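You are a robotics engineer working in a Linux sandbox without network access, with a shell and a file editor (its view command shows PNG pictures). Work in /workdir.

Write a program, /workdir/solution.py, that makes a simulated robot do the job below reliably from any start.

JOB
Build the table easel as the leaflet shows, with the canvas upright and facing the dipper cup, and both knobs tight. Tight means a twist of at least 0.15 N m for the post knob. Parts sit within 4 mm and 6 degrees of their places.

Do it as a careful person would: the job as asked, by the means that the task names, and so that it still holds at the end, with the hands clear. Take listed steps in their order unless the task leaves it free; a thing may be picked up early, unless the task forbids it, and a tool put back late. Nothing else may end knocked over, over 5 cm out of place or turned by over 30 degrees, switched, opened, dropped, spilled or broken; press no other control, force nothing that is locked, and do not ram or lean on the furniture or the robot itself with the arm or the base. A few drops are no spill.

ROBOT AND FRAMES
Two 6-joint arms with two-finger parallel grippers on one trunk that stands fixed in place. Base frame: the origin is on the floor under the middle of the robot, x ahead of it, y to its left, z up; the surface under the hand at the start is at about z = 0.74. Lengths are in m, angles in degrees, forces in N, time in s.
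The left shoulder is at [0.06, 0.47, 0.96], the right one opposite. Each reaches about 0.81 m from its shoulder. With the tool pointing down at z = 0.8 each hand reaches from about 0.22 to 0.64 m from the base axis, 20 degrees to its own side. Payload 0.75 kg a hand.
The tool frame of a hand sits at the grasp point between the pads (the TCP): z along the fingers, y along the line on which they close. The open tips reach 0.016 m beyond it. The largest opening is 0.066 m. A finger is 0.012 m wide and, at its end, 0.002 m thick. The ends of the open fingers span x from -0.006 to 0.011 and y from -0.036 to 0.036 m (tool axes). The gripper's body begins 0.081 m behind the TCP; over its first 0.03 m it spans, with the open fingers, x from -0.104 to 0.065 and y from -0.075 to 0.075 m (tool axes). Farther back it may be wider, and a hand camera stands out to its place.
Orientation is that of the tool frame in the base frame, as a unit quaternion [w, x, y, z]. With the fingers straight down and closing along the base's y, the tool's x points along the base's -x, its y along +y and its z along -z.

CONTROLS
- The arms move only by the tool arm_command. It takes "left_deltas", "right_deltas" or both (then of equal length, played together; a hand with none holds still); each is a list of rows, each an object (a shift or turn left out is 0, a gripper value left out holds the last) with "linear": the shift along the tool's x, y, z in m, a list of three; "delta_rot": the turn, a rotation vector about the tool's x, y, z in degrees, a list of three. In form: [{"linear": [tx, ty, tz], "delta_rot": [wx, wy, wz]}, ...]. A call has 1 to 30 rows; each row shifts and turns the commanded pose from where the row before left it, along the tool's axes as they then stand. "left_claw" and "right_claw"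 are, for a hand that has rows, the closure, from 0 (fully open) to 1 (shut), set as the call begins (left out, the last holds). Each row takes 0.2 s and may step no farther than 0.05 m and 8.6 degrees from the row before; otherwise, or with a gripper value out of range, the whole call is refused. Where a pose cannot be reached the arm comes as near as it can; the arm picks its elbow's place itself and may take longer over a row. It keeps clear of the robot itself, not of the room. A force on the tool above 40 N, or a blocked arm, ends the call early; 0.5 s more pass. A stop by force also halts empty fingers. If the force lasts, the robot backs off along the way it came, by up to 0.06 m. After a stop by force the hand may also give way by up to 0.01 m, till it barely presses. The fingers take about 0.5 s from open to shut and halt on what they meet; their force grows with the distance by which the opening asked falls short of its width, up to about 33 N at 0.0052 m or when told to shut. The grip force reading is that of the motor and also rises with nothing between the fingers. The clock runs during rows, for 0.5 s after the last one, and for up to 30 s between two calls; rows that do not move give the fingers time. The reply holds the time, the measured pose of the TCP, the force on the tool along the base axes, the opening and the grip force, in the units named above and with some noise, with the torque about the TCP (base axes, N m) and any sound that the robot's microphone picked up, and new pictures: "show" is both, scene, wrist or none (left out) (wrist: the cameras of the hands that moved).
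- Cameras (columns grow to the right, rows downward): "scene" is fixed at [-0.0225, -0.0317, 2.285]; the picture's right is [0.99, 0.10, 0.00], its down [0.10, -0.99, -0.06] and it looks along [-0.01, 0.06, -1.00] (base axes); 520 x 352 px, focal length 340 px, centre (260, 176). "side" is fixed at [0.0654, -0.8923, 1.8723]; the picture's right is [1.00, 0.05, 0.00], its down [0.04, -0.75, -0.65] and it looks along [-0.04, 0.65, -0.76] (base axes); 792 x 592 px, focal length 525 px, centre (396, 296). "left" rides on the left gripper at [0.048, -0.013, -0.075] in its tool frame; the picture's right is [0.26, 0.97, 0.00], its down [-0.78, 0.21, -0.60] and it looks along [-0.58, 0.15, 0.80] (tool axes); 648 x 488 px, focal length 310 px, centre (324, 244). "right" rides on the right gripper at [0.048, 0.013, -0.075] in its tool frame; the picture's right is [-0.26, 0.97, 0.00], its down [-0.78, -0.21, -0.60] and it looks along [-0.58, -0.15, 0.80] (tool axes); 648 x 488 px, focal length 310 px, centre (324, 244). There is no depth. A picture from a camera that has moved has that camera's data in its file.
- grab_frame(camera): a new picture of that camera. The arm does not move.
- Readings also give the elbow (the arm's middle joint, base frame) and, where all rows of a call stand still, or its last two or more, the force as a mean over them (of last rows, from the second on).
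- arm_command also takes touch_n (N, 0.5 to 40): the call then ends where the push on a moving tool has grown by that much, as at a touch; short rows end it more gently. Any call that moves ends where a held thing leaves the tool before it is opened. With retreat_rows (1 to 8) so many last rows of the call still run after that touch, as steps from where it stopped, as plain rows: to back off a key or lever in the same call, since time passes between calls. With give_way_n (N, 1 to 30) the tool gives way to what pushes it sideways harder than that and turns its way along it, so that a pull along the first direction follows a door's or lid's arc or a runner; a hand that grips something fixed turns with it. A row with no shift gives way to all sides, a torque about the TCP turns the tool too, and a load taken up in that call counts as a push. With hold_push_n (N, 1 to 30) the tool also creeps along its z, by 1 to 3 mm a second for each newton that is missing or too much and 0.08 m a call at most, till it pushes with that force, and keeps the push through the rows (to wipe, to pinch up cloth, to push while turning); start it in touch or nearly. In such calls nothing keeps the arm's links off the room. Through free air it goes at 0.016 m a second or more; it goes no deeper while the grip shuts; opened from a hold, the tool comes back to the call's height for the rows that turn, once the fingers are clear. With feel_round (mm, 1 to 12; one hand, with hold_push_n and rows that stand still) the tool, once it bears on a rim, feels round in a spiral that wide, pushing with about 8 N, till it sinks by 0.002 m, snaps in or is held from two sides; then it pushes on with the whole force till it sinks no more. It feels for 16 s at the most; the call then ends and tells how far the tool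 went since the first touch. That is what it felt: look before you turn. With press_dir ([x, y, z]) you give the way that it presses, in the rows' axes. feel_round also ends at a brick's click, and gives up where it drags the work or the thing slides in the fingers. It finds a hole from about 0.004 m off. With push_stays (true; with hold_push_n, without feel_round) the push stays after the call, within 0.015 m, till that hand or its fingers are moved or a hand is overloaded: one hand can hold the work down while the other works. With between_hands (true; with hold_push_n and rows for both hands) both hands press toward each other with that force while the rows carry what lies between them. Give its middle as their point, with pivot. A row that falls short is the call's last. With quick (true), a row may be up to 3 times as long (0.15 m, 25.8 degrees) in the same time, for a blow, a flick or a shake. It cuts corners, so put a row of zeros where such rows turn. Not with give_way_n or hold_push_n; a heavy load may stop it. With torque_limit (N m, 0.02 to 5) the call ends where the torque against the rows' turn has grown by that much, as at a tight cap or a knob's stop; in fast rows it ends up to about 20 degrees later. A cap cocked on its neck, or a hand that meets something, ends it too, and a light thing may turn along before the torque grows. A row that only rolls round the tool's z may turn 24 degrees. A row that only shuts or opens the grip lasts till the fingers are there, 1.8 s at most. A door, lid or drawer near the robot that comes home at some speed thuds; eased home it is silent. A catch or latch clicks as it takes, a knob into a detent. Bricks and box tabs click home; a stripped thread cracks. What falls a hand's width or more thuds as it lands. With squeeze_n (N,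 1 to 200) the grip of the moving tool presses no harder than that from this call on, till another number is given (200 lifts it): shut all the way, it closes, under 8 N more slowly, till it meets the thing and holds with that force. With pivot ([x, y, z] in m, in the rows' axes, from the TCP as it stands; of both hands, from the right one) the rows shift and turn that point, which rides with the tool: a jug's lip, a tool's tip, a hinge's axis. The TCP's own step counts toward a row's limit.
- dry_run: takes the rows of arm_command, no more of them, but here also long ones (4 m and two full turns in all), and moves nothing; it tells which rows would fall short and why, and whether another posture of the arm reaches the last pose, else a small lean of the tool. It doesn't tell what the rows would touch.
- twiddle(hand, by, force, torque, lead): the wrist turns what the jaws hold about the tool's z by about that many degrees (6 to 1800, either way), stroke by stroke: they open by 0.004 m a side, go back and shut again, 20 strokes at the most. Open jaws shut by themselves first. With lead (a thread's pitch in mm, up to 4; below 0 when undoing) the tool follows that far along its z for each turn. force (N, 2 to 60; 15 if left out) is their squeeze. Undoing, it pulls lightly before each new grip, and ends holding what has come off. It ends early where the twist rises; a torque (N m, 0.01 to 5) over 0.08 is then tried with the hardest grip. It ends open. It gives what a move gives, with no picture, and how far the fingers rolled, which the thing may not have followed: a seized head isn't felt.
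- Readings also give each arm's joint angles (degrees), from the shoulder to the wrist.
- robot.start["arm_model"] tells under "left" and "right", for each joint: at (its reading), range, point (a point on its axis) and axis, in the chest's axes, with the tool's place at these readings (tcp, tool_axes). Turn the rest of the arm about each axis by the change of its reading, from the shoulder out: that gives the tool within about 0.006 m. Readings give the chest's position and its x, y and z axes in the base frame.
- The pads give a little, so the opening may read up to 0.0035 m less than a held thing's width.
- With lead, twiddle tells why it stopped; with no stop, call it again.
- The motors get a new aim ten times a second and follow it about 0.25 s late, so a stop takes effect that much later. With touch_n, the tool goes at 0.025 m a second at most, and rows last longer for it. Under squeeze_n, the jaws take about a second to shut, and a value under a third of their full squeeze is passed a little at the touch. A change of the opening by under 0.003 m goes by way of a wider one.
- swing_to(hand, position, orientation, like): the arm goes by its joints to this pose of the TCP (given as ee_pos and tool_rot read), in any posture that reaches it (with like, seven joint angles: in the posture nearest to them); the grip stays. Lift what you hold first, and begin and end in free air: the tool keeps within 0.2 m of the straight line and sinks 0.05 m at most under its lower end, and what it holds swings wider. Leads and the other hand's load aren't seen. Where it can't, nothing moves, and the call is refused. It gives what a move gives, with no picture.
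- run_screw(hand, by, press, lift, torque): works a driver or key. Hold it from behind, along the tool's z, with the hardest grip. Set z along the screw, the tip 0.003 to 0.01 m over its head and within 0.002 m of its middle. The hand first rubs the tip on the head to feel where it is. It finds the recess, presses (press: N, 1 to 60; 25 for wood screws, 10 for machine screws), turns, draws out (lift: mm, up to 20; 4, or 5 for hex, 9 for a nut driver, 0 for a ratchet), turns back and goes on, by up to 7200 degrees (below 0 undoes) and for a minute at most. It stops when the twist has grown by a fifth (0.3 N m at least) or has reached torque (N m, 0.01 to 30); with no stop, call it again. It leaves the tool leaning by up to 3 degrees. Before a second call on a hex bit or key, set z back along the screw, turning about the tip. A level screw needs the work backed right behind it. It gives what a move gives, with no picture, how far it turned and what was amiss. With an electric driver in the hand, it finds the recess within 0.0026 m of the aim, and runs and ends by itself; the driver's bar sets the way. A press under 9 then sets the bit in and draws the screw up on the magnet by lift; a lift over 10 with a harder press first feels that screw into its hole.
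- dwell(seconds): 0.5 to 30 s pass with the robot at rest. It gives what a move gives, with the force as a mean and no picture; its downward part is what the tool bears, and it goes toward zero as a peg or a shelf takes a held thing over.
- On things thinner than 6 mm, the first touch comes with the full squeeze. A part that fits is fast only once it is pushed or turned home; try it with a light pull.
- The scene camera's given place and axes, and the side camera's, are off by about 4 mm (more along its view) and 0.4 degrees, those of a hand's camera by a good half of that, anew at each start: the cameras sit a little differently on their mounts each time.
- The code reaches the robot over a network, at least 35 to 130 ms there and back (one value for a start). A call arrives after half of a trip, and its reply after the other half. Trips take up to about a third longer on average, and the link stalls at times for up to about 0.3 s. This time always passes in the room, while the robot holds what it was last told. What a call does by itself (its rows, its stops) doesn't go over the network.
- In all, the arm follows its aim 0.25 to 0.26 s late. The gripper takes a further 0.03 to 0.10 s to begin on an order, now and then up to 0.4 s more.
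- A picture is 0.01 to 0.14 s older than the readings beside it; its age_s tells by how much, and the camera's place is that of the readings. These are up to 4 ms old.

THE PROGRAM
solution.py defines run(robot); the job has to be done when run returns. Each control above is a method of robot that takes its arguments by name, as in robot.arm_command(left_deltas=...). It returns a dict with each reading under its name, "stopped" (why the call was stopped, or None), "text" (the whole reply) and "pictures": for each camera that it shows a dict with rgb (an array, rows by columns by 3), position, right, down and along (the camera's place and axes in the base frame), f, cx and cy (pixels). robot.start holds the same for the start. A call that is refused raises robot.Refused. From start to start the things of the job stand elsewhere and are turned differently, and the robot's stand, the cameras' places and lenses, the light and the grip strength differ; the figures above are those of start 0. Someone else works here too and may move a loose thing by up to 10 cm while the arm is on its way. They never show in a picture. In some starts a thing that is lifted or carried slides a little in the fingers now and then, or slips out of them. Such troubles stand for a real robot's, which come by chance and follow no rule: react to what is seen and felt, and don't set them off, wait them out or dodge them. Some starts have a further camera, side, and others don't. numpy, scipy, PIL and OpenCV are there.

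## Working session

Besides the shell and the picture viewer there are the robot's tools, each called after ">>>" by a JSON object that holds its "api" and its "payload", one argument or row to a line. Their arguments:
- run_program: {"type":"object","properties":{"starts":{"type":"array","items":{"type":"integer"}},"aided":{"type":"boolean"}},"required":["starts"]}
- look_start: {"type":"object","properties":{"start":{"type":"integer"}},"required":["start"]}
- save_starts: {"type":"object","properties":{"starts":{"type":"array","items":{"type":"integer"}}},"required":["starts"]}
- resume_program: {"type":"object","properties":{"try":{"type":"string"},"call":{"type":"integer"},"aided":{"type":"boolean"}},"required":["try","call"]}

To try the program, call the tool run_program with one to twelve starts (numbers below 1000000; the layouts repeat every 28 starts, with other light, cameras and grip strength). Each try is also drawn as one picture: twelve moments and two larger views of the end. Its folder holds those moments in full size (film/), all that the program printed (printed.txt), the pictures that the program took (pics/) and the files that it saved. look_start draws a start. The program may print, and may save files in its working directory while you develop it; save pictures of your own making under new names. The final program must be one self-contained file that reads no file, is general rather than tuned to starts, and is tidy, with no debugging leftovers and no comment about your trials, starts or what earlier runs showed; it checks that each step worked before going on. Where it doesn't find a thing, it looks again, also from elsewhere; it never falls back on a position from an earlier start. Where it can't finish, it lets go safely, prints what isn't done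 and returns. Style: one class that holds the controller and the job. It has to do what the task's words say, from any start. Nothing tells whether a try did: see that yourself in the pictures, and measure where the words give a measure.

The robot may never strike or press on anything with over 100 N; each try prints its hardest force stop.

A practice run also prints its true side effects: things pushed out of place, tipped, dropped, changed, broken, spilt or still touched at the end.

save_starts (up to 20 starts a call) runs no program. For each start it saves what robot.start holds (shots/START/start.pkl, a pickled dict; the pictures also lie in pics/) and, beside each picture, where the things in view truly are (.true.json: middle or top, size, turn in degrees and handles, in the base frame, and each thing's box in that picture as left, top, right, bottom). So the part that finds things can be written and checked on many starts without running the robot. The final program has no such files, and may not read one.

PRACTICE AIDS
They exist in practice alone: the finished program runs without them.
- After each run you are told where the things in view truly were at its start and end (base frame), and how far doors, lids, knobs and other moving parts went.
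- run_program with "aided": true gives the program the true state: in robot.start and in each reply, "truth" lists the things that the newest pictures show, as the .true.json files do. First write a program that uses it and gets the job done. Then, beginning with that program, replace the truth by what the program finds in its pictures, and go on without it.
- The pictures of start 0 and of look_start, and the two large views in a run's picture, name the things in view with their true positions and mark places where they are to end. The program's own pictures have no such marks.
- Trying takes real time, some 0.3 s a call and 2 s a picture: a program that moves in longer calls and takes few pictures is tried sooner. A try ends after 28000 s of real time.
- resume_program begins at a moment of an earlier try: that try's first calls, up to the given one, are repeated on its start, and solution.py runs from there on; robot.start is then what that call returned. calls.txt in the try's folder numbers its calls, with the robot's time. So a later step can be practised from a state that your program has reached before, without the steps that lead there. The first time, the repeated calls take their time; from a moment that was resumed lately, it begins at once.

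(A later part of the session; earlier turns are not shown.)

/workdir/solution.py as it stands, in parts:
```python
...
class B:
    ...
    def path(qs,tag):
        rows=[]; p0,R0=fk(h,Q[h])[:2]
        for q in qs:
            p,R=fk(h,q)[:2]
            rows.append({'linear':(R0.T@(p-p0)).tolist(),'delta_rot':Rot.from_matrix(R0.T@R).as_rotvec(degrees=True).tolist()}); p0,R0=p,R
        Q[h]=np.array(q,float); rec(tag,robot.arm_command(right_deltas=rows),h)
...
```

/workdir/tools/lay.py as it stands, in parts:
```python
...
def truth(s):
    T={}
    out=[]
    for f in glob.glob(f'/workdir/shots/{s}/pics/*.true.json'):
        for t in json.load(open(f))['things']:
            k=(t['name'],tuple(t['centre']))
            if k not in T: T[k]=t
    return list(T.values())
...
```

```bash
cd /workdir; ls; ls tools runs view | head -100; cat tools/base.py
```

```text
pics
runs
shots
solution.py
start0
tools
view
runs:
003_start0
004_start11
005_start9
006_start2
007_start2
008_start2
009_start2
010_start2
011_start2

tools:
base.py
geo.py
lay.py
lay2.py
vis.py

view:
a.png
b.png
lay.png
import numpy as np, cv2, pickle
from scipy.spatial.transform import Rotation as Rot
def q2R(q): return Rot.from_quat([q[1],q[2],q[3],q[0]]).as_matrix()
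def R2q(R):
    x,y,z,w=Rot.from_matrix(R).as_quat(); return [float(w),float(x),float(y),float(z)]
DOWN=np.diag([-1.,1,-1])
def Rz(d): return Rot.from_euler('z',d,degrees=True).as_matrix()
def Ry(d): return Rot.from_euler('y',d,degrees=True).as_matrix()
def Rx(d): return Rot.from_euler('x',d,degrees=True).as_matrix()
class B:
    def __init__(s,robot):
        s.r=robot; s.last=robot.start; s.n=0; s.log=[]
        s.cmd={h:s.pose(h) for h in('left','right')}
    def pose(s,h): return np.array(s.last[h+'_ee_pos']),q2R(s.last[h+'_tool_rot'])
    def rows(s,p0,R0,p,R,step=0.03,ang=8):
        rv=Rot.from_matrix(R0.T@R).as_rotvec(degrees=True)
        n=int(max(1,np.ceil(np.linalg.norm(p-p0)/step),np.ceil(np.linalg.norm(rv)/ang)))
        out=[];Rc=R0
        for i in range(n):
            out.append({'linear':(Rc.T@(p-p0)/n).tolist(),'delta_rot':(rv/n).tolist()})
            Rc=Rc@Rot.from_rotvec(rv/n,degrees=True).as_matrix()
        return out
    def go(s,h,p,R,show=None,frm='cmd',step=0.03,still=0,**k):
        p=np.array(p,float)
        p0,R0=s.cmd[h] if frm=='cmd' else s.pose(h)
        rows=s.rows(p0,R0,p,R,step)+[{}]*still
        while rows:
            part,rows=rows[:30],rows[30:]
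            kk=dict(k)
            if show and not rows: kk['show']=show
            s.last=s.r.arm_command(**{h+'_deltas':part},**kk)
        s.cmd[h]=(p,R)
        pm,Rm=s.pose(h)
        print(h,'to',p.round(4),'err mm',((pm-p)*1000).round(1),'deg',Rot.from_matrix(Rm@R.T).as_rotvec(degrees=True).round(2),'F',s.last[h+'_ft_force'],s.last['stopped'],s.last[h+'_joint angles'])
        s.log.append(s.last)
        return s.last
    def dump(s): pickle.dump(s.log,open('log.pkl','wb'))
SH={'left':np.array([0.06,0.47,0.96]),'right':np.array([0.06,-0.47,0.96])}
SG={'left':-1,'right':1}
T0=np.array([[0,0,1.],[0,1,0],[-1,0,0]])
def fk(h,q):
    q1,q2,q3,q4,q5,q6=q; g=SG[h]
    A=Rz(g*q1)@Ry(q2); e=SH[h]+A@np.array([0.06,0,0.3]); A=A@Ry(q3-90); w=e+A@np.array([0.3,0,0])
    A=A@Rx(g*q4)@Ry(q5)@Rx(g*q6)
    return w+A@np.array([0.2,0,0]),A@T0,e,w
def ik(h,p,R,flip=False):
    g=SG[h]; w=p-0.2*R[:,2]-SH[h]; L1=np.hypot(0.06,0.3);L2=0.3;off=np.degrees(np.arctan2(0.06,0.3))
    a=np.degrees(np.arctan2(w[1],w[0])); r=np.hypot(w[0],w[1]); d=np.linalg.norm(w)
    c=(d*d-L1*L1-L2*L2)/(2*L1*L2)
    if c>1: return None
    b=np.arccos(c); q2=np.degrees(np.arctan2(r,w[2])-np.arctan2(L2*np.sin(b),L1+L2*np.cos(b)))-off; q3=np.degrees(b)+off
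    M=(Rz(a)@Ry(q2+q3-90)).T@R@T0.T
    q4,q5,q6=Rot.from_matrix(M).as_euler('XYX',degrees=True)
    if flip: q4,q5,q6=q4+180,-q5,q6+180
    wr=lambda x:(x+180)%360-180
    return np.array([g*a,q2,q3,wr(g*q4),q5,wr(g*q6)])
CAMP={'left':np.array([0.048,-0.013,-0.075]),'right':np.array([0.048,0.013,-0.075])}
def camR(h):
    s=SG[h]; a=np.array([-0.578,-0.151*s,0.802]); a/=np.linalg.norm(a); r=np.array([-0.253*s,0.967,0]); r-=a*(a@r); r/=np.linalg.norm(r)
    return np.c_[r,np.cross(a,r),a]
def lookpose(h,cpos,target,q6pref=0):
    best=None; a=np.array(target,float)-cpos; a/=np.linalg.norm(a)
    u=np.cross(a,[0.01,0.02,1]); u/=np.linalg.norm(u)
    for roll in range(0,360,5):
        Rc=np.c_[u,np.cross(a,u),a]@Rz(roll); R=Rc@camR(h).T; p=cpos-R@CAMP[h]
        q=ik(h,p,R)
        if q is None or q[2]<25 or q[4]>120 or abs(q[3])>120 or abs(q[5])>165 or q[1]>68: continue
        c=abs(q[5]-q6pref)+abs(q[3])
        if best is None or c<best[0]: best=(c,p,R,q)
    return best
def goto(b,h,p,R,show='wrist',**k):
    b.cmd[h]=b.pose(h)
    return b.go(h,p,R,show=show,still=2,**k)
def look(b,h,cpos,target,via=None,**k):
    r=lookpose(h,np.array(cpos,float),target,**k)
    if r is None: print('no look',cpos); return
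    return goto(b,h,r[1],r[2])
```

```bash
cd /workdir; cat tools/vis.py; cat tools/geo.py; cat tools/lay.py; cat /tmp/k3.py
```

```text
import numpy as np, cv2
from types import SimpleNamespace as NS
from scipy.spatial.transform import Rotation as Rot
def pose(R=np.eye(3),p=(0,0,0)):
    T=np.eye(4);T[:3,:3]=R;T[:3,3]=p;return T
def inv(T): return pose(T[:3,:3].T,-T[:3,:3].T@T[:3,3])
def ap(T,P): return np.asarray(P)@T[:3,:3].T+T[:3,3]
def twist(x): return pose(Rot.from_rotvec(x[3:]).as_matrix(),x[:3])
def untwist(T): return np.r_[T[:3,3],Rot.from_matrix(T[:3,:3]).as_rotvec()]
def rect(x0,x1,y0,y1,z):
    c=[(x0,y0,z),(x1,y0,z),(x1,y1,z),(x0,y1,z)]
    return [(c[i],c[(i+1)%4]) for i in range(4)]
def uprights(x0,x1,y0,y1,z0,z1): return [((x,y,z0),(x,y,z1)) for x in(x0,x1) for y in(y0,y1)]
def boxe(x0,x1,y0,y1,z0,z1): return rect(x0,x1,y0,y1,z0)+rect(x0,x1,y0,y1,z1)+uprights(x0,x1,y0,y1,z0,z1)
def circle(x,y,z,r,n=24):
    c=[(x+r*np.cos(a),y+r*np.sin(a),z) for a in np.linspace(0,2*np.pi,n+1)]
    return list(zip(c,c[1:]))
def make_view(pic):
    T=pose(Rot.from_matrix(np.c_[pic['right'],pic['down'],pic['along']]).as_matrix(),pic['position'])
    img=pic['rgb'].astype(np.float32)
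    return NS(rgb=pic['rgb'],T=T,f=pic['f'],c=np.array([pic['cx'],pic['cy']])-0.5,img=cv2.GaussianBlur(img,(0,0),0.7),free=np.ones(img.shape[:2],bool))
def project(v,Pc): return Pc[:,:2]/Pc[:,2:]*v.f+v.c
def hidden(boxes,P,eye):
    if not len(boxes): return np.zeros(len(P),bool)
    B=np.array(boxes); d=eye-P; d=np.where(abs(d)<1e-9,1e-9,d)
    a=(B[None,:,0::2]+2e-5-P[:,None])/d[:,None]; b=(B[None,:,1::2]-2e-5-P[:,None])/d[:,None]
    t0=np.minimum(a,b).max(2); t1=np.maximum(a,b).min(2)
    return ((t1>np.maximum(t0,0))&(t0<1)).any(1)
def carve(box,pockets):
    parts=[box]
    for k in pockets:
        out=[]
        for b in parts:
            b=list(b)
            if any(k[2*i]>=b[2*i+1] or k[2*i+1]<=b[2*i] for i in range(3)): out.append(b); continue
            for i in range(3):
                if k[2*i]>b[2*i]: c=list(b);c[2*i+1]=k[2*i];out.append(c);b[2*i]=k[2*i]
                if k[2*i+1]<b[2*i+1]: c=list(b);c[2*i]=k[2*i+1];out.append(c);b[2*i+1]=k[2*i+1]
        parts=out
    return parts
def sample(edges,step,counts=None):
    P=[];D=[];I=[];C=[]
    for i,(a,b) in enumerate(edges):
        a=np.array(a,float);b=np.array(b,float);L=np.linalg.norm(b-a);n=counts[i] if counts else max(1,int(L/step)); C.append(n)
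        t=(np.arange(n)+1)/(n+1); P.append(a+t[:,None]*(b-a));D.append(np.tile((b-a)/L,(n,1)));I+= [i]*n
    return np.vstack(P),np.vstack(D),np.array(I),C
def outline(v,T,P,D,boxes):
    """T: object in camera frame"""
    Pc=ap(T,P); ok=(Pc[:,2]>0.02)&~hidden(boxes,P,inv(T)[:3,3]); Pc[:,2]=np.maximum(Pc[:,2],0.02)
    uv=project(v,Pc); t=project(v,Pc+1e-4*D@T[:3,:3].T)-uv; t/=np.linalg.norm(t,axis=1,keepdims=True)+1e-12
    h,w=v.free.shape; ok&=(uv[:,0]>3)&(uv[:,0]<w-4)&(uv[:,1]>3)&(uv[:,1]<h-4)
    k=np.clip(uv.round().astype(int),0,[w-1,h-1]); ok&=v.free[k[:,1],k[:,0]]
    return uv,np.c_[-t[:,1],t[:,0]],ok
def profiles(v,uv,n,reach):
    s=np.arange(-reach-1,reach+1.01,0.5); t=np.c_[n[:,1],-n[:,0]]; acc=0
    for o in(-1.5,0,1.5):
        m=(uv[:,None]+s[None,:,None]*n[:,None]+o*t[:,None]).astype(np.float32)
        acc=acc+cv2.remap(v.img,m[...,0],m[...,1],cv2.INTER_LINEAR,borderMode=cv2.BORDER_REPLICATE)
    return s[1:-1],np.linalg.norm(acc[:,2:]-acc[:,:-2],axis=2)/1.732/(acc.mean((1,2))[:,None]+75)
def seek(v,uv,n,reach):
    s,g=profiles(v,uv,n,reach)
    pk=(g[:,1:-1]>=g[:,:-2])&(g[:,1:-1]>g[:,2:])
    sc=pk*np.minimum(g[:,1:-1],0.15+0.1*g[:,1:-1])*np.exp(-0.5*(s[1:-1]/(0.8*reach))**2)
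    j=sc.argmax(1)+1; i=np.arange(len(uv)); a,b,c=g[i,j-1],g[i,j],g[i,j+1]
    off=s[j]+0.25*np.clip((a-c)/np.minimum(a-2*b+c,-1e-6),-1,1)
    return off,np.where(sc.max(1)>0,b,0)
def orient_maps(v,grow):
    lg=np.log(v.img+25); gx=cv2.Sobel(lg,cv2.CV_32F,1,0)/8; gy=cv2.Sobel(lg,cv2.CV_32F,0,1)/8; out=[]
    for a in np.arange(12)*np.pi/12:
        g=np.linalg.norm(gx*np.cos(a)+gy*np.sin(a),axis=2)-1.5*np.linalg.norm(gy*np.cos(a)-gx*np.sin(a),axis=2)
        g=np.clip(g/0.12,0,1).astype(np.float32)*v.free
        out.append(cv2.GaussianBlur(cv2.dilate(g,np.ones((grow,grow),np.uint8)),(0,0),1.2))
    return np.array(out)
def coarse(v,T,P,D,boxes,reach=45,spins=np.arange(-8,9,2),scales=(0.93,1,1.07)):
    M=np.pad(orient_maps(v,3),((0,0),(reach,reach),(reach,reach))); best=(-1,)
    for sp in spins:
      for sc in scales:
        ax=T[:3,3]/np.linalg.norm(T[:3,3]); T2=pose(Rot.from_rotvec(np.radians(sp)*ax).as_matrix())@T; T2[:3,3]*=sc
        uv,n,ok=outline(v,T2,P,D,boxes); b=np.round(np.arctan2(n[:,1],n[:,0])/np.pi*12).astype(int)%12; k=uv.round().astype(int)
        if ok.sum()<10: continue
        S=sum(M[b[i],k[i,1]:k[i,1]+2*reach+1,k[i,0]:k[i,0]+2*reach+1] for i in np.flatnonzero(ok))/ok.sum()
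        y,x=np.unravel_index(S.argmax(),S.shape)
        if S[y,x]>best[0]:
            m=uv[ok].mean(0)-v.c; a=np.r_[m,v.f];c=np.r_[m+[x-reach,y-reach],v.f]
            best=(S[y,x],pose(Rot.align_vectors([c],[a])[0].as_matrix())@T2)
    return best
def refine(v,T,P,D,boxes,reaches=(6,5,4,3,2,2),prior=(0.02,0.1)):
    T0=T
    for r in reaches:
        uv,n,ok=outline(v,T,P,D,boxes)
        if ok.sum()<8: return T,0,9
        off,g=seek(v,uv[ok],n[ok],r); goal=uv[ok]+off[:,None]*n[ok]; w0=np.clip(g/0.08,0,1)**2; nn=n[ok]
        for it in range(3):
            Pc=ap(T,P[ok]); e=((goal-project(v,Pc))*nn).sum(1)
            a=np.c_[nn,-(nn*Pc[:,:2]).sum(1)/Pc[:,2]]*v.f/Pc[:,2:]; a=a@T[:3,:3]; J=np.c_[a,np.cross(P[ok],a)]
            w=w0/(1+(e/(0.25*r))**2); L=np.repeat(1/np.array(prior)**2,3)
            x=np.linalg.solve(J.T@(J*w[:,None])+np.diag(L),J.T@(w*e)-L*untwist(inv(T0)@T)); T=T@twist(x)
    good=(abs(e)<1)&(w0>0.2)
    return T,good.mean(),np.sqrt((e[good]**2).mean())
def draw(v,T,P,D,boxes,im=None,z=1,col=(0,0,255)):
    if im is None: im=cv2.resize(v.rgb[...,::-1],None,fx=z,fy=z,interpolation=cv2.INTER_CUBIC)
    uv,n,ok=outline(v,T,P,D,boxes)
    for p in (uv[ok]+0.5)*z-0.5: cv2.circle(im,(int(p[0]*16),int(p[1]*16)),14,col,-1,cv2.LINE_AA,4)
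    return im
import sys; sys.path.insert(0,'/workdir/tools')
from base import *; from vis import *
from lay import truth
from scipy.optimize import least_squares
def fmask(v):
    dark=(v.rgb.max(2)<85).astype(np.uint8); dark=cv2.morphologyEx(dark,cv2.MORPH_OPEN,np.ones((3,3)))
    n,lab=cv2.connectedComponents(dark); keep=set(lab[-1])|set(lab[200:,0])|set(lab[200:,-1]); keep.discard(0)
    v.free=~(cv2.dilate(np.isin(lab,list(keep)).astype(np.uint8),np.ones((9,9)))>0)
def sq(x,y,h): return (x-h,x+h,y-h,y+h)
def pocket(r,z0,z1): return rect(*r,z1)+rect(*r,z0)+uprights(*r,z0,z1)
def thru(r,z0,z1): return rect(*r,z1)+uprights(*r,z0,z1)
M={}
def foot(p):
    e=boxe(-.11,.11,-.075,.075,0,p['zp']); B=carve((-.11,.11,-.075,.075,0,p['zp']),[sq(0,p['cy'],p['cr']*0.99)+(0,1)])
    for s in(-1,1):
        r=(s*p['sx']-p['bx'],s*p['sx']+p['bx'],p['by0'],p['by1']); e+=boxe(*r,p['zp'],p['zt'])+rect(*sq(s*p['sx'],p['sy'],p['h']),p['zt']); B.append(r+(0,p['zt']))
    e+=circle(0,p['cy'],p['zp'],p['cr'])
    return e,B
M['easel foot']=(foot,dict(zp=.018,zt=.038,sx=.08,sy=.02,h=.0075,bx=.018,by0=-.01,by1=.05,cy=-.045,cr=.0205))
def ledge(p):
    b=(-.1,.1,-.024,.024,0,.016); e=boxe(*b); K=[]
    for s in(-1,1): r=sq(s*p['sx'],p['sy'],p['h']); e+=thru(r,0,.016); K.append(r+(-1,1))
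    r=(-p['gx'],p['gx'],p['g0'],p['g1']); e+=pocket(r,p['gz'],.016);K.append(r+(p['gz'],1))
    r=(-p['tx'],p['tx'],p['t0'],p['t1']); e+=pocket(r,p['tz'],.016);K.append(r+(p['tz'],1))
    return e,carve(b,K)
M['grooved ledge']=(ledge,dict(sx=.08,sy=.01,h=.0077,gx=.061,g0=.001,g1=.019,gz=.010,tx=.09,t0=-.019,t1=-.007,tz=.011))
def clamp(p):
    b=(-.1,.1,-.014,.014,0,.016); e=boxe(*b); K=[]
    for s in(-1,1): r=sq(s*p['sx'],0,p['h']); e+=thru(r,0,.016); K.append(r+(-1,1))
    return e,carve(b,K)
M['clamp bar']=(clamp,dict(sx=.08,h=.0077))
def rail(p):
    b=(-.1,.1,-.012,.012,0,.012); e=boxe(*b)
    for s in(-1,1): e+=circle(s*p['sx'],0,.012,p['r'],12)
    return e,[b]
M['head rail']=(rail,dict(sx=.08,r=.004))
def collar(p):
    b=(-.013,.013,-.013,.013,0,.026); r=sq(0,0,p['h'])
    return boxe(*b)+rect(*r,.026),[b]
M['square collar']=(collar,dict(h=.0077))
def post(p):
    b=(-.007,.007,-.007,.007,0,p['L']); r=sq(0,0,.007)
    return uprights(*r,0.021,p['L'])+rect(*r,p['L']),[b]
def tpose(t): return pose(Rz(t['yaw']),np.array(t['centre'])-[0,0,t['size'][2]/2])
def fitdims(name,views,step=0.003):
    fn,p0=M[name]; p=dict(p0); keys=list(p); e,B=fn(p); P,D,I,C=sample(e,step); Ts=[]
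    for v,T in views:
        sc,T=coarse(v,T,P,D,B); T,g,r=refine(v,T,P,D,B); Ts.append(T); print(name,'coarse %.2f good %.2f rms %.2f'%(sc,g,r))
    for reach in(5,4,3,2,2):
        e,B=fn(p); P,D,I,C=sample(e,step,C); obs=[]
        for (v,_),T in zip(views,Ts):
            uv,n,ok=outline(v,T,P,D,B); off,g=seek(v,uv[ok],n[ok],reach); obs.append((ok,uv[ok]+off[:,None]*n[ok],n[ok],np.clip(g/0.08,0,1)))
        def res(x):
            P=sample(fn(dict(zip(keys,x[:len(keys)])))[0],step,C)[0]; r=[(x[:len(keys)]-list(p0.values()))/0.01]
            for i,((v,_),T,(ok,goal,n,w)) in enumerate(zip(views,Ts,obs)):
                r.append(w*((project(v,ap(T@twist(x[len(keys)+6*i:][:6]),P[ok]))-goal)*n).sum(1))
            return np.concatenate(r)
        s=least_squares(res,np.r_[list(p.values()),np.zeros(6*len(Ts))],loss='cauchy',f_scale=0.25*reach,x_scale=1e-3,max_nfev=12)
        p=dict(zip(keys,s.x)); Ts=[T@twist(s.x[len(keys)+6*i:][:6]) for i,T in enumerate(Ts)]
    print(name,{k:round(x*1000,2) for k,x in p.items()})
    e,B=fn(p); P,D,I,C=sample(e,step,C)
    return [draw(v,T,P,D,B) for (v,_),T in zip(views,Ts)]
if __name__=='__main__':
    L=[d for d in pickle.load(open('runs/005_start9/log.pkl','rb')) if d['pictures']]
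    V=[make_view(list(d['pictures'].values())[0]) for d in L]
    for v in V: fmask(v)
    TT={t['name']:t for t in truth(9)}; TT['square collar']=[t for t in truth(9) if t['name']=='square collar' and t['centre'][0]<0.35][0]
    out=[]
    for name,idx in(('easel foot',(8,9,10)),('grooved ledge',(11,12,13)),('clamp bar',(0,2)),('head rail',(4,5)),('square collar',(14,15))):
        out+=fitdims(name,[(V[i],inv(V[i].T)@tpose(TT[name])) for i in idx])
    cv2.imwrite('view/a.png',np.vstack([np.hstack([o[:400,60:590] for o in out[i*3:i*3+3]]) for i in range(3)]))
import json,glob,pickle,sys
import numpy as np
def truth(s):
    T={}
    out=[]
    for f in glob.glob(f'/workdir/shots/{s}/pics/*.true.json'):
        for t in json.load(open(f))['things']:
            k=(t['name'],tuple(t['centre']))
            if k not in T: T[k]=t
    return list(T.values())
if __name__=='__main__':
  for s in range(28):
    try: d=pickle.load(open(f'/workdir/shots/{s}/start.pkl','rb'))
    except: continue
    print('==',s,list(d['pictures']),d['left_ee_pos'],d['right_ee_pos'],d['chest position'], d['arm_model']['left']['point'][1])
    if s<6:
      for t in sorted(truth(s),key=lambda t:t['name']): print('   ',t['name'],t['centre'],t['size'],t['yaw'],t['tilt'], {k:v for k,v in t.items() if k not in('name','centre','size','yaw','tilt','box')})
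import sys; sys.path.insert(0,'/workdir/tools')
from geo import *
np.set_printoptions(suppress=True,linewidth=200)
O=pickle.load(open('/tmp/k2.pkl','rb'))
Tf0=tpose({t['name']:t for t in truth(2)}['easel foot'])
def chain(h,q):
    g=SG[h]; A1=Rz(g*q[0]);A2=A1@Ry(q[1]); e=SH[h]+A2@[0.06,0,0.3]; A3=A2@Ry(q[2]-90); w=e+A3@[0.3,0,0]; A4=A3@Rx(g*q[3]);A5=A4@Ry(q[4]);A6=A5@Rx(g*q[5])
    ax=np.array([g*A1[:,2],A2[:,1],A3[:,1],g*A4[:,0],A5[:,1],g*A6[:,0]]); pt=np.array([SH[h],SH[h],e,w,w,w])
    return ax,pt,A6@T0
def grav(h,q):
    ax,pt,R=chain(h,q); w=pt[3]
    ms=[(0.8,pt[1]+0.7*(pt[2]-pt[1]),1),(0.75,pt[2]+0.55*(w-pt[2]),2),(0.65,w+R@[-0.012,0,0.075],5)]
    return np.array([sum(ax[j]@np.cross(c-pt[j],[0,0,-9.81*m]) for m,c,l in ms if j<=l) for j in range(6)])
for o in O:
    o['ax'],o['pt'],_=chain(o['h'],o['q']); o['g']=grav(o['h'],o['q'])
    # information matrix of the PnP
    T=o['T'];P=o['P'];Pc=ap(T,P);nn=o['n'];a=np.c_[nn,-(nn*Pc[:,:2]).sum(1)/Pc[:,2]]*309.7/Pc[:,2:];a=a@T[:3,:3];J=np.c_[a,np.cross(P,a)]
    Cv=np.linalg.inv(J.T@J/len(P)*20/0.4**2); o['W']=np.linalg.cholesky(np.linalg.inv(Cv+np.diag([2e-4]*3+[1e-3]*3)**2)).T
def pred(o,x,Tf,mode):
    dq=x[:6]+x[6:12]*o['g']*('c' in mode)+x[18:24]*np.tanh(o['g']/0.05)*('b' in mode)
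    E=np.eye(4)
    for j in range(6):
        R=Rot.from_rotvec(o['ax'][j]*np.radians(dq[j])).as_matrix(); E=E@pose(R,o['pt'][j]-R@o['pt'][j])
    if 't' in mode: E=pose(p=SH[o['h']])@twist(x[24:30]*[1e-3,1e-3,1e-3,.0175,.0175,.0175])@pose(p=-SH[o['h']])@E
    return inv(E@o['Tc']@twist(x[12:18]*[1e-3,1e-3,1e-3,.0175,.0175,.0175]))@Tf
sig=np.r_[[3]*6,[1,1,1,3,3,3],[2,2,2,.3,.3,.3],[1]*6,[3,3,3,1,1,1]]

def solve(mode):
    x=np.zeros(63)
    def ro(o,x):
        Tf=Tf0@twist(np.array([x[60]*1e-3,x[61]*1e-3,0,0,0,x[62]*.0175]))
        return untwist(inv(o['T'])@pred(o,x[:30] if o['h']=='left' else x[30:60],Tf,mode))
    S=np.r_[sig,sig,[.3]*3]
    for it in range(2):
        R=np.array([ro(o,x) for o in O]); J=np.zeros((len(O),6,63))
        for i,o in enumerate(O):
            for k in list(range(30) if o['h']=='left' else range(30,60))+[60,61,62]:
                d=x.copy(); d[k]+=0.01; J[i,:,k]=(ro(o,d)-R[i])/0.01
        W=np.array([o['W'] for o in O]); r=np.einsum('nij,nj->ni',W,R); Jw=W@J; w=np.ones(len(O)); 
        for k in range(8):
            H=np.einsum('n,nij,nik->jk',w,Jw,Jw)+np.diag(1/S**2); dx=-np.linalg.solve(H,np.einsum('n,nij,ni->j',w,Jw,r)+x/S**2)
            c=((r+Jw@dx)**2).sum(1); w=1/(1+c/20)
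        x=x+dx
    E=np.array([ro(o,x) for o in O])*[1e3,1e3,1e3,57.3,57.3,57.3]
    print(mode,'med chi2',np.median(c).round(1),x[60:].round(2)); print(np.hstack([x[:30].reshape(5,6),x[30:60].reshape(5,6)]).round(2))
    print('rms',np.sqrt((E**2).mean(0)).round(2),'med',np.median(abs(E),0).round(2))
    return E,c
for mode in('c','cb','cbt'): E,c=solve(mode)
for i,(o,e) in enumerate(zip(O,E)):
    if c[i]>20: print(i,o['q'].round(0),o['g'].round(2),e.round(1))
```

```bash
cd /workdir; cp /tmp/k*.py tools/ 2>/dev/null; ls tools; cat solution.py | tail -40; python3 -c "
import sys; sys.path.insert(0,'tools')
from lay import truth
for t in truth(0): print(t)
"; cat start0/pics/000_scene.json | head -40; ls start0/pics
```

```text
base.py
geo.py
k.py
k2.py
k3.py
lay.py
lay2.py
vis.py
        Rc=np.c_[u,np.cross(a,u),a]@Rz(roll); R=Rc@camR(h).T; p=cpos-R@CAMP[h]
        q=ik(h,p,R)
        if q is None or q[2]<25 or q[4]>120 or abs(q[3])>120 or abs(q[5])>165 or q[1]>68: continue
        c=abs(q[5]-q6pref)+abs(q[3])
        if best is None or c<best[0]: best=(c,p,R,q)
    return best
def goto(b,h,p,R,show='wrist',**k):
    b.cmd[h]=b.pose(h)
    return b.go(h,p,R,show=show,still=2,**k)
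def look(b,h,cpos,target,via=None,**k):
    r=lookpose(h,np.array(cpos,float),target,**k)
    if r is None: print('no look',cpos); return
    return goto(b,h,r[1],r[2])
def run(robot):
    fr=[]; Q={}
    def rec(tag,d,h): fr.append((tag,h,Q[h].copy(),{k:v for k,v in d.items() if k not in('pictures','truth')}))
    def swing(h,q):
        p,R=fk(h,q)[:2]; Q[h]=np.array(q,float)
        d=robot.swing_to(hand=h,position=p.tolist(),orientation=R2q(R),like=[float(x) for x in np.insert(Q[h],2,0)]); rec('swing',d,h); return d
    def jm(h,q,n=1,still=0,tag='m',**k):
        rows=[]; p0,R0=fk(h,Q[h])[:2]
        for i in range(1,n+1):
            p,R=fk(h,Q[h]+(q-Q[h])*i/n)[:2]
            rows.append({'linear':(R0.T@(p-p0)).tolist(),'delta_rot':Rot.from_matrix(R0.T@R).as_rotvec(degrees=True).tolist()}); p0,R0=p,R
        Q[h]=np.array(q,float); d=robot.arm_command(**{h+'_deltas':rows+[{}]*still},**k); rec(tag,d,h); return d
    swing('left',[10,-20,100,0,95,0])
    h='right'; swing(h,[58,25,60,10,80,30]); rec('dwell',robot.dwell(seconds=3),h)
    def path(qs,tag):
        rows=[]; p0,R0=fk(h,Q[h])[:2]
        for q in qs:
            p,R=fk(h,q)[:2]
            rows.append({'linear':(R0.T@(p-p0)).tolist(),'delta_rot':Rot.from_matrix(R0.T@R).as_rotvec(degrees=True).tolist()}); p0,R0=p,R
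        Q[h]=np.array(q,float); rec(tag,robot.arm_command(right_deltas=rows),h)
    r=np.array([0,0,0,0,0,1.])
    for j,n in((4,10),(2,14),(1,18),(0,8)):
        for i in range(n):
            q=Q[h]+np.eye(6)[j]*(0.05 if j==0 else 0.1); path([q+r,q],'j%d'%(j+1))
    for i in range(12):
        p,R=fk(h,Q[h])[:2]; q=ik(h,p+[0,0,-0.001],R); path([q+r,q],'z')
    pickle.dump(fr,open('fr.pkl','wb'))
{'name': 'easel foot', 'centre': [0.54, -0.014, 0.759], 'size': [0.22, 0.15, 0.038], 'yaw': 92.0, 'tilt': 0, 'foot_top_z': [0.74, 0.778], 'box': [556, 297, 630, 368]}
{'name': 'easel post', 'centre': [0.609, 0.274, 0.851], 'size': [0.014, 0.014, 0.21], 'yaw': -75.0, 'tilt': 0, 'foot_top_z': [0.746, 0.956], 'box': [596, 203, 618, 254]}
{'name': 'square collar', 'centre': [0.265, 0.368, 0.753], 'size': [0.026, 0.026, 0.026], 'yaw': 90.0, 'tilt': 0, 'foot_top_z': [0.74, 0.766], 'box': [475, 225, 485, 236]}
{'name': 'easel post', 'centre': [0.627, 0.207, 0.851], 'size': [0.014, 0.014, 0.21], 'yaw': -75.0, 'tilt': 0, 'foot_top_z': [0.746, 0.956], 'box': [604, 219, 631, 272]}
{'name': 'square collar', 'centre': [0.513, 0.167, 0.753], 'size': [0.026, 0.026, 0.026], 'yaw': -35.0, 'tilt': 0, 'foot_top_z': [0.74, 0.766]}
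{'name': 'grooved ledge', 'centre': [0.335, 0.044, 0.748], 'size': [0.2, 0.048, 0.016], 'yaw': -13.0, 'tilt': 0, 'foot_top_z': [0.74, 0.756], 'box': [520, 306, 549, 328]}
{'name': 'landscape canvas', 'centre': [0.568, -0.229, 0.791], 'size': [0.12, 0.016, 0.09], 'yaw': -82.0, 'tilt': 0, 'foot_top_z': [0.746, 0.836], 'box': [606, 363, 644, 427]}
{'name': 'clamp bar', 'centre': [0.336, -0.156, 0.748], 'size': [0.2, 0.028, 0.016], 'yaw': -90.0, 'tilt': 0, 'foot_top_z': [0.74, 0.756], 'box': [509, 339, 529, 411]}
{'name': 'head rail', 'centre': [0.257, -0.156, 0.746], 'size': [0.2, 0.024, 0.012], 'yaw': 97.0, 'tilt': 0, 'foot_top_z': [0.74, 0.752], 'box': [478, 349, 499, 409]}
{'name': 'dipper cup', 'centre': [0.348, 0.252, 0.754], 'size': [0.038, 0.038, 0.028], 'yaw': -31.0, 'tilt': 0, 'foot_top_z': [0.74, 0.768], 'box': [503, 249, 517, 265]}
{'name': 'post knob', 'centre': [0.463, -0.17, 0.748], 'size': [0.026, 0.026, 0.016], 'yaw': 167.0, 'tilt': 0, 'foot_top_z': [0.74, 0.756], 'box': [564, 374, 576, 385]}
{'name': 'post knob', 'centre': [0.406, -0.151, 0.748], 'size': [0.026, 0.026, 0.016], 'yaw': -161.0, 'tilt': 0, 'foot_top_z': [0.74, 0.756], 'box': [541, 367, 552, 378]}
{'name': 'canvas rest', 'centre': [0.568, -0.229, 0.748], 'size': [0.1, 0.06, 0.016], 'yaw': -82.0, 'tilt': 0, 'foot_top_z': [0.74, 0.756], 'box': [598, 385, 639, 425]}
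{'name': 'leaflet', 'centre': [0.751, -0.082, 0.873], 'size': [0.42, 0.193, 0.265], 'yaw': -86.0, 'tilt': 0, 'foot_top_z': [0.74, 1.005], 'box': [617, 227, 792, 434]}
{"position": [-0.0225, -0.0317, 2.285], "right": [0.9948, 0.1015, 0.0], "down": [0.1013, -0.9929, -0.0621], "along": [-0.0063, 0.0618, -0.9981], "f": 339.7, "cx": 260.0, "cy": 176.0, "age_s": 0.111}000_left.json
000_left.png
000_right.json
000_right.png
000_scene.json
000_scene.png
000_side.json
000_side.png
```

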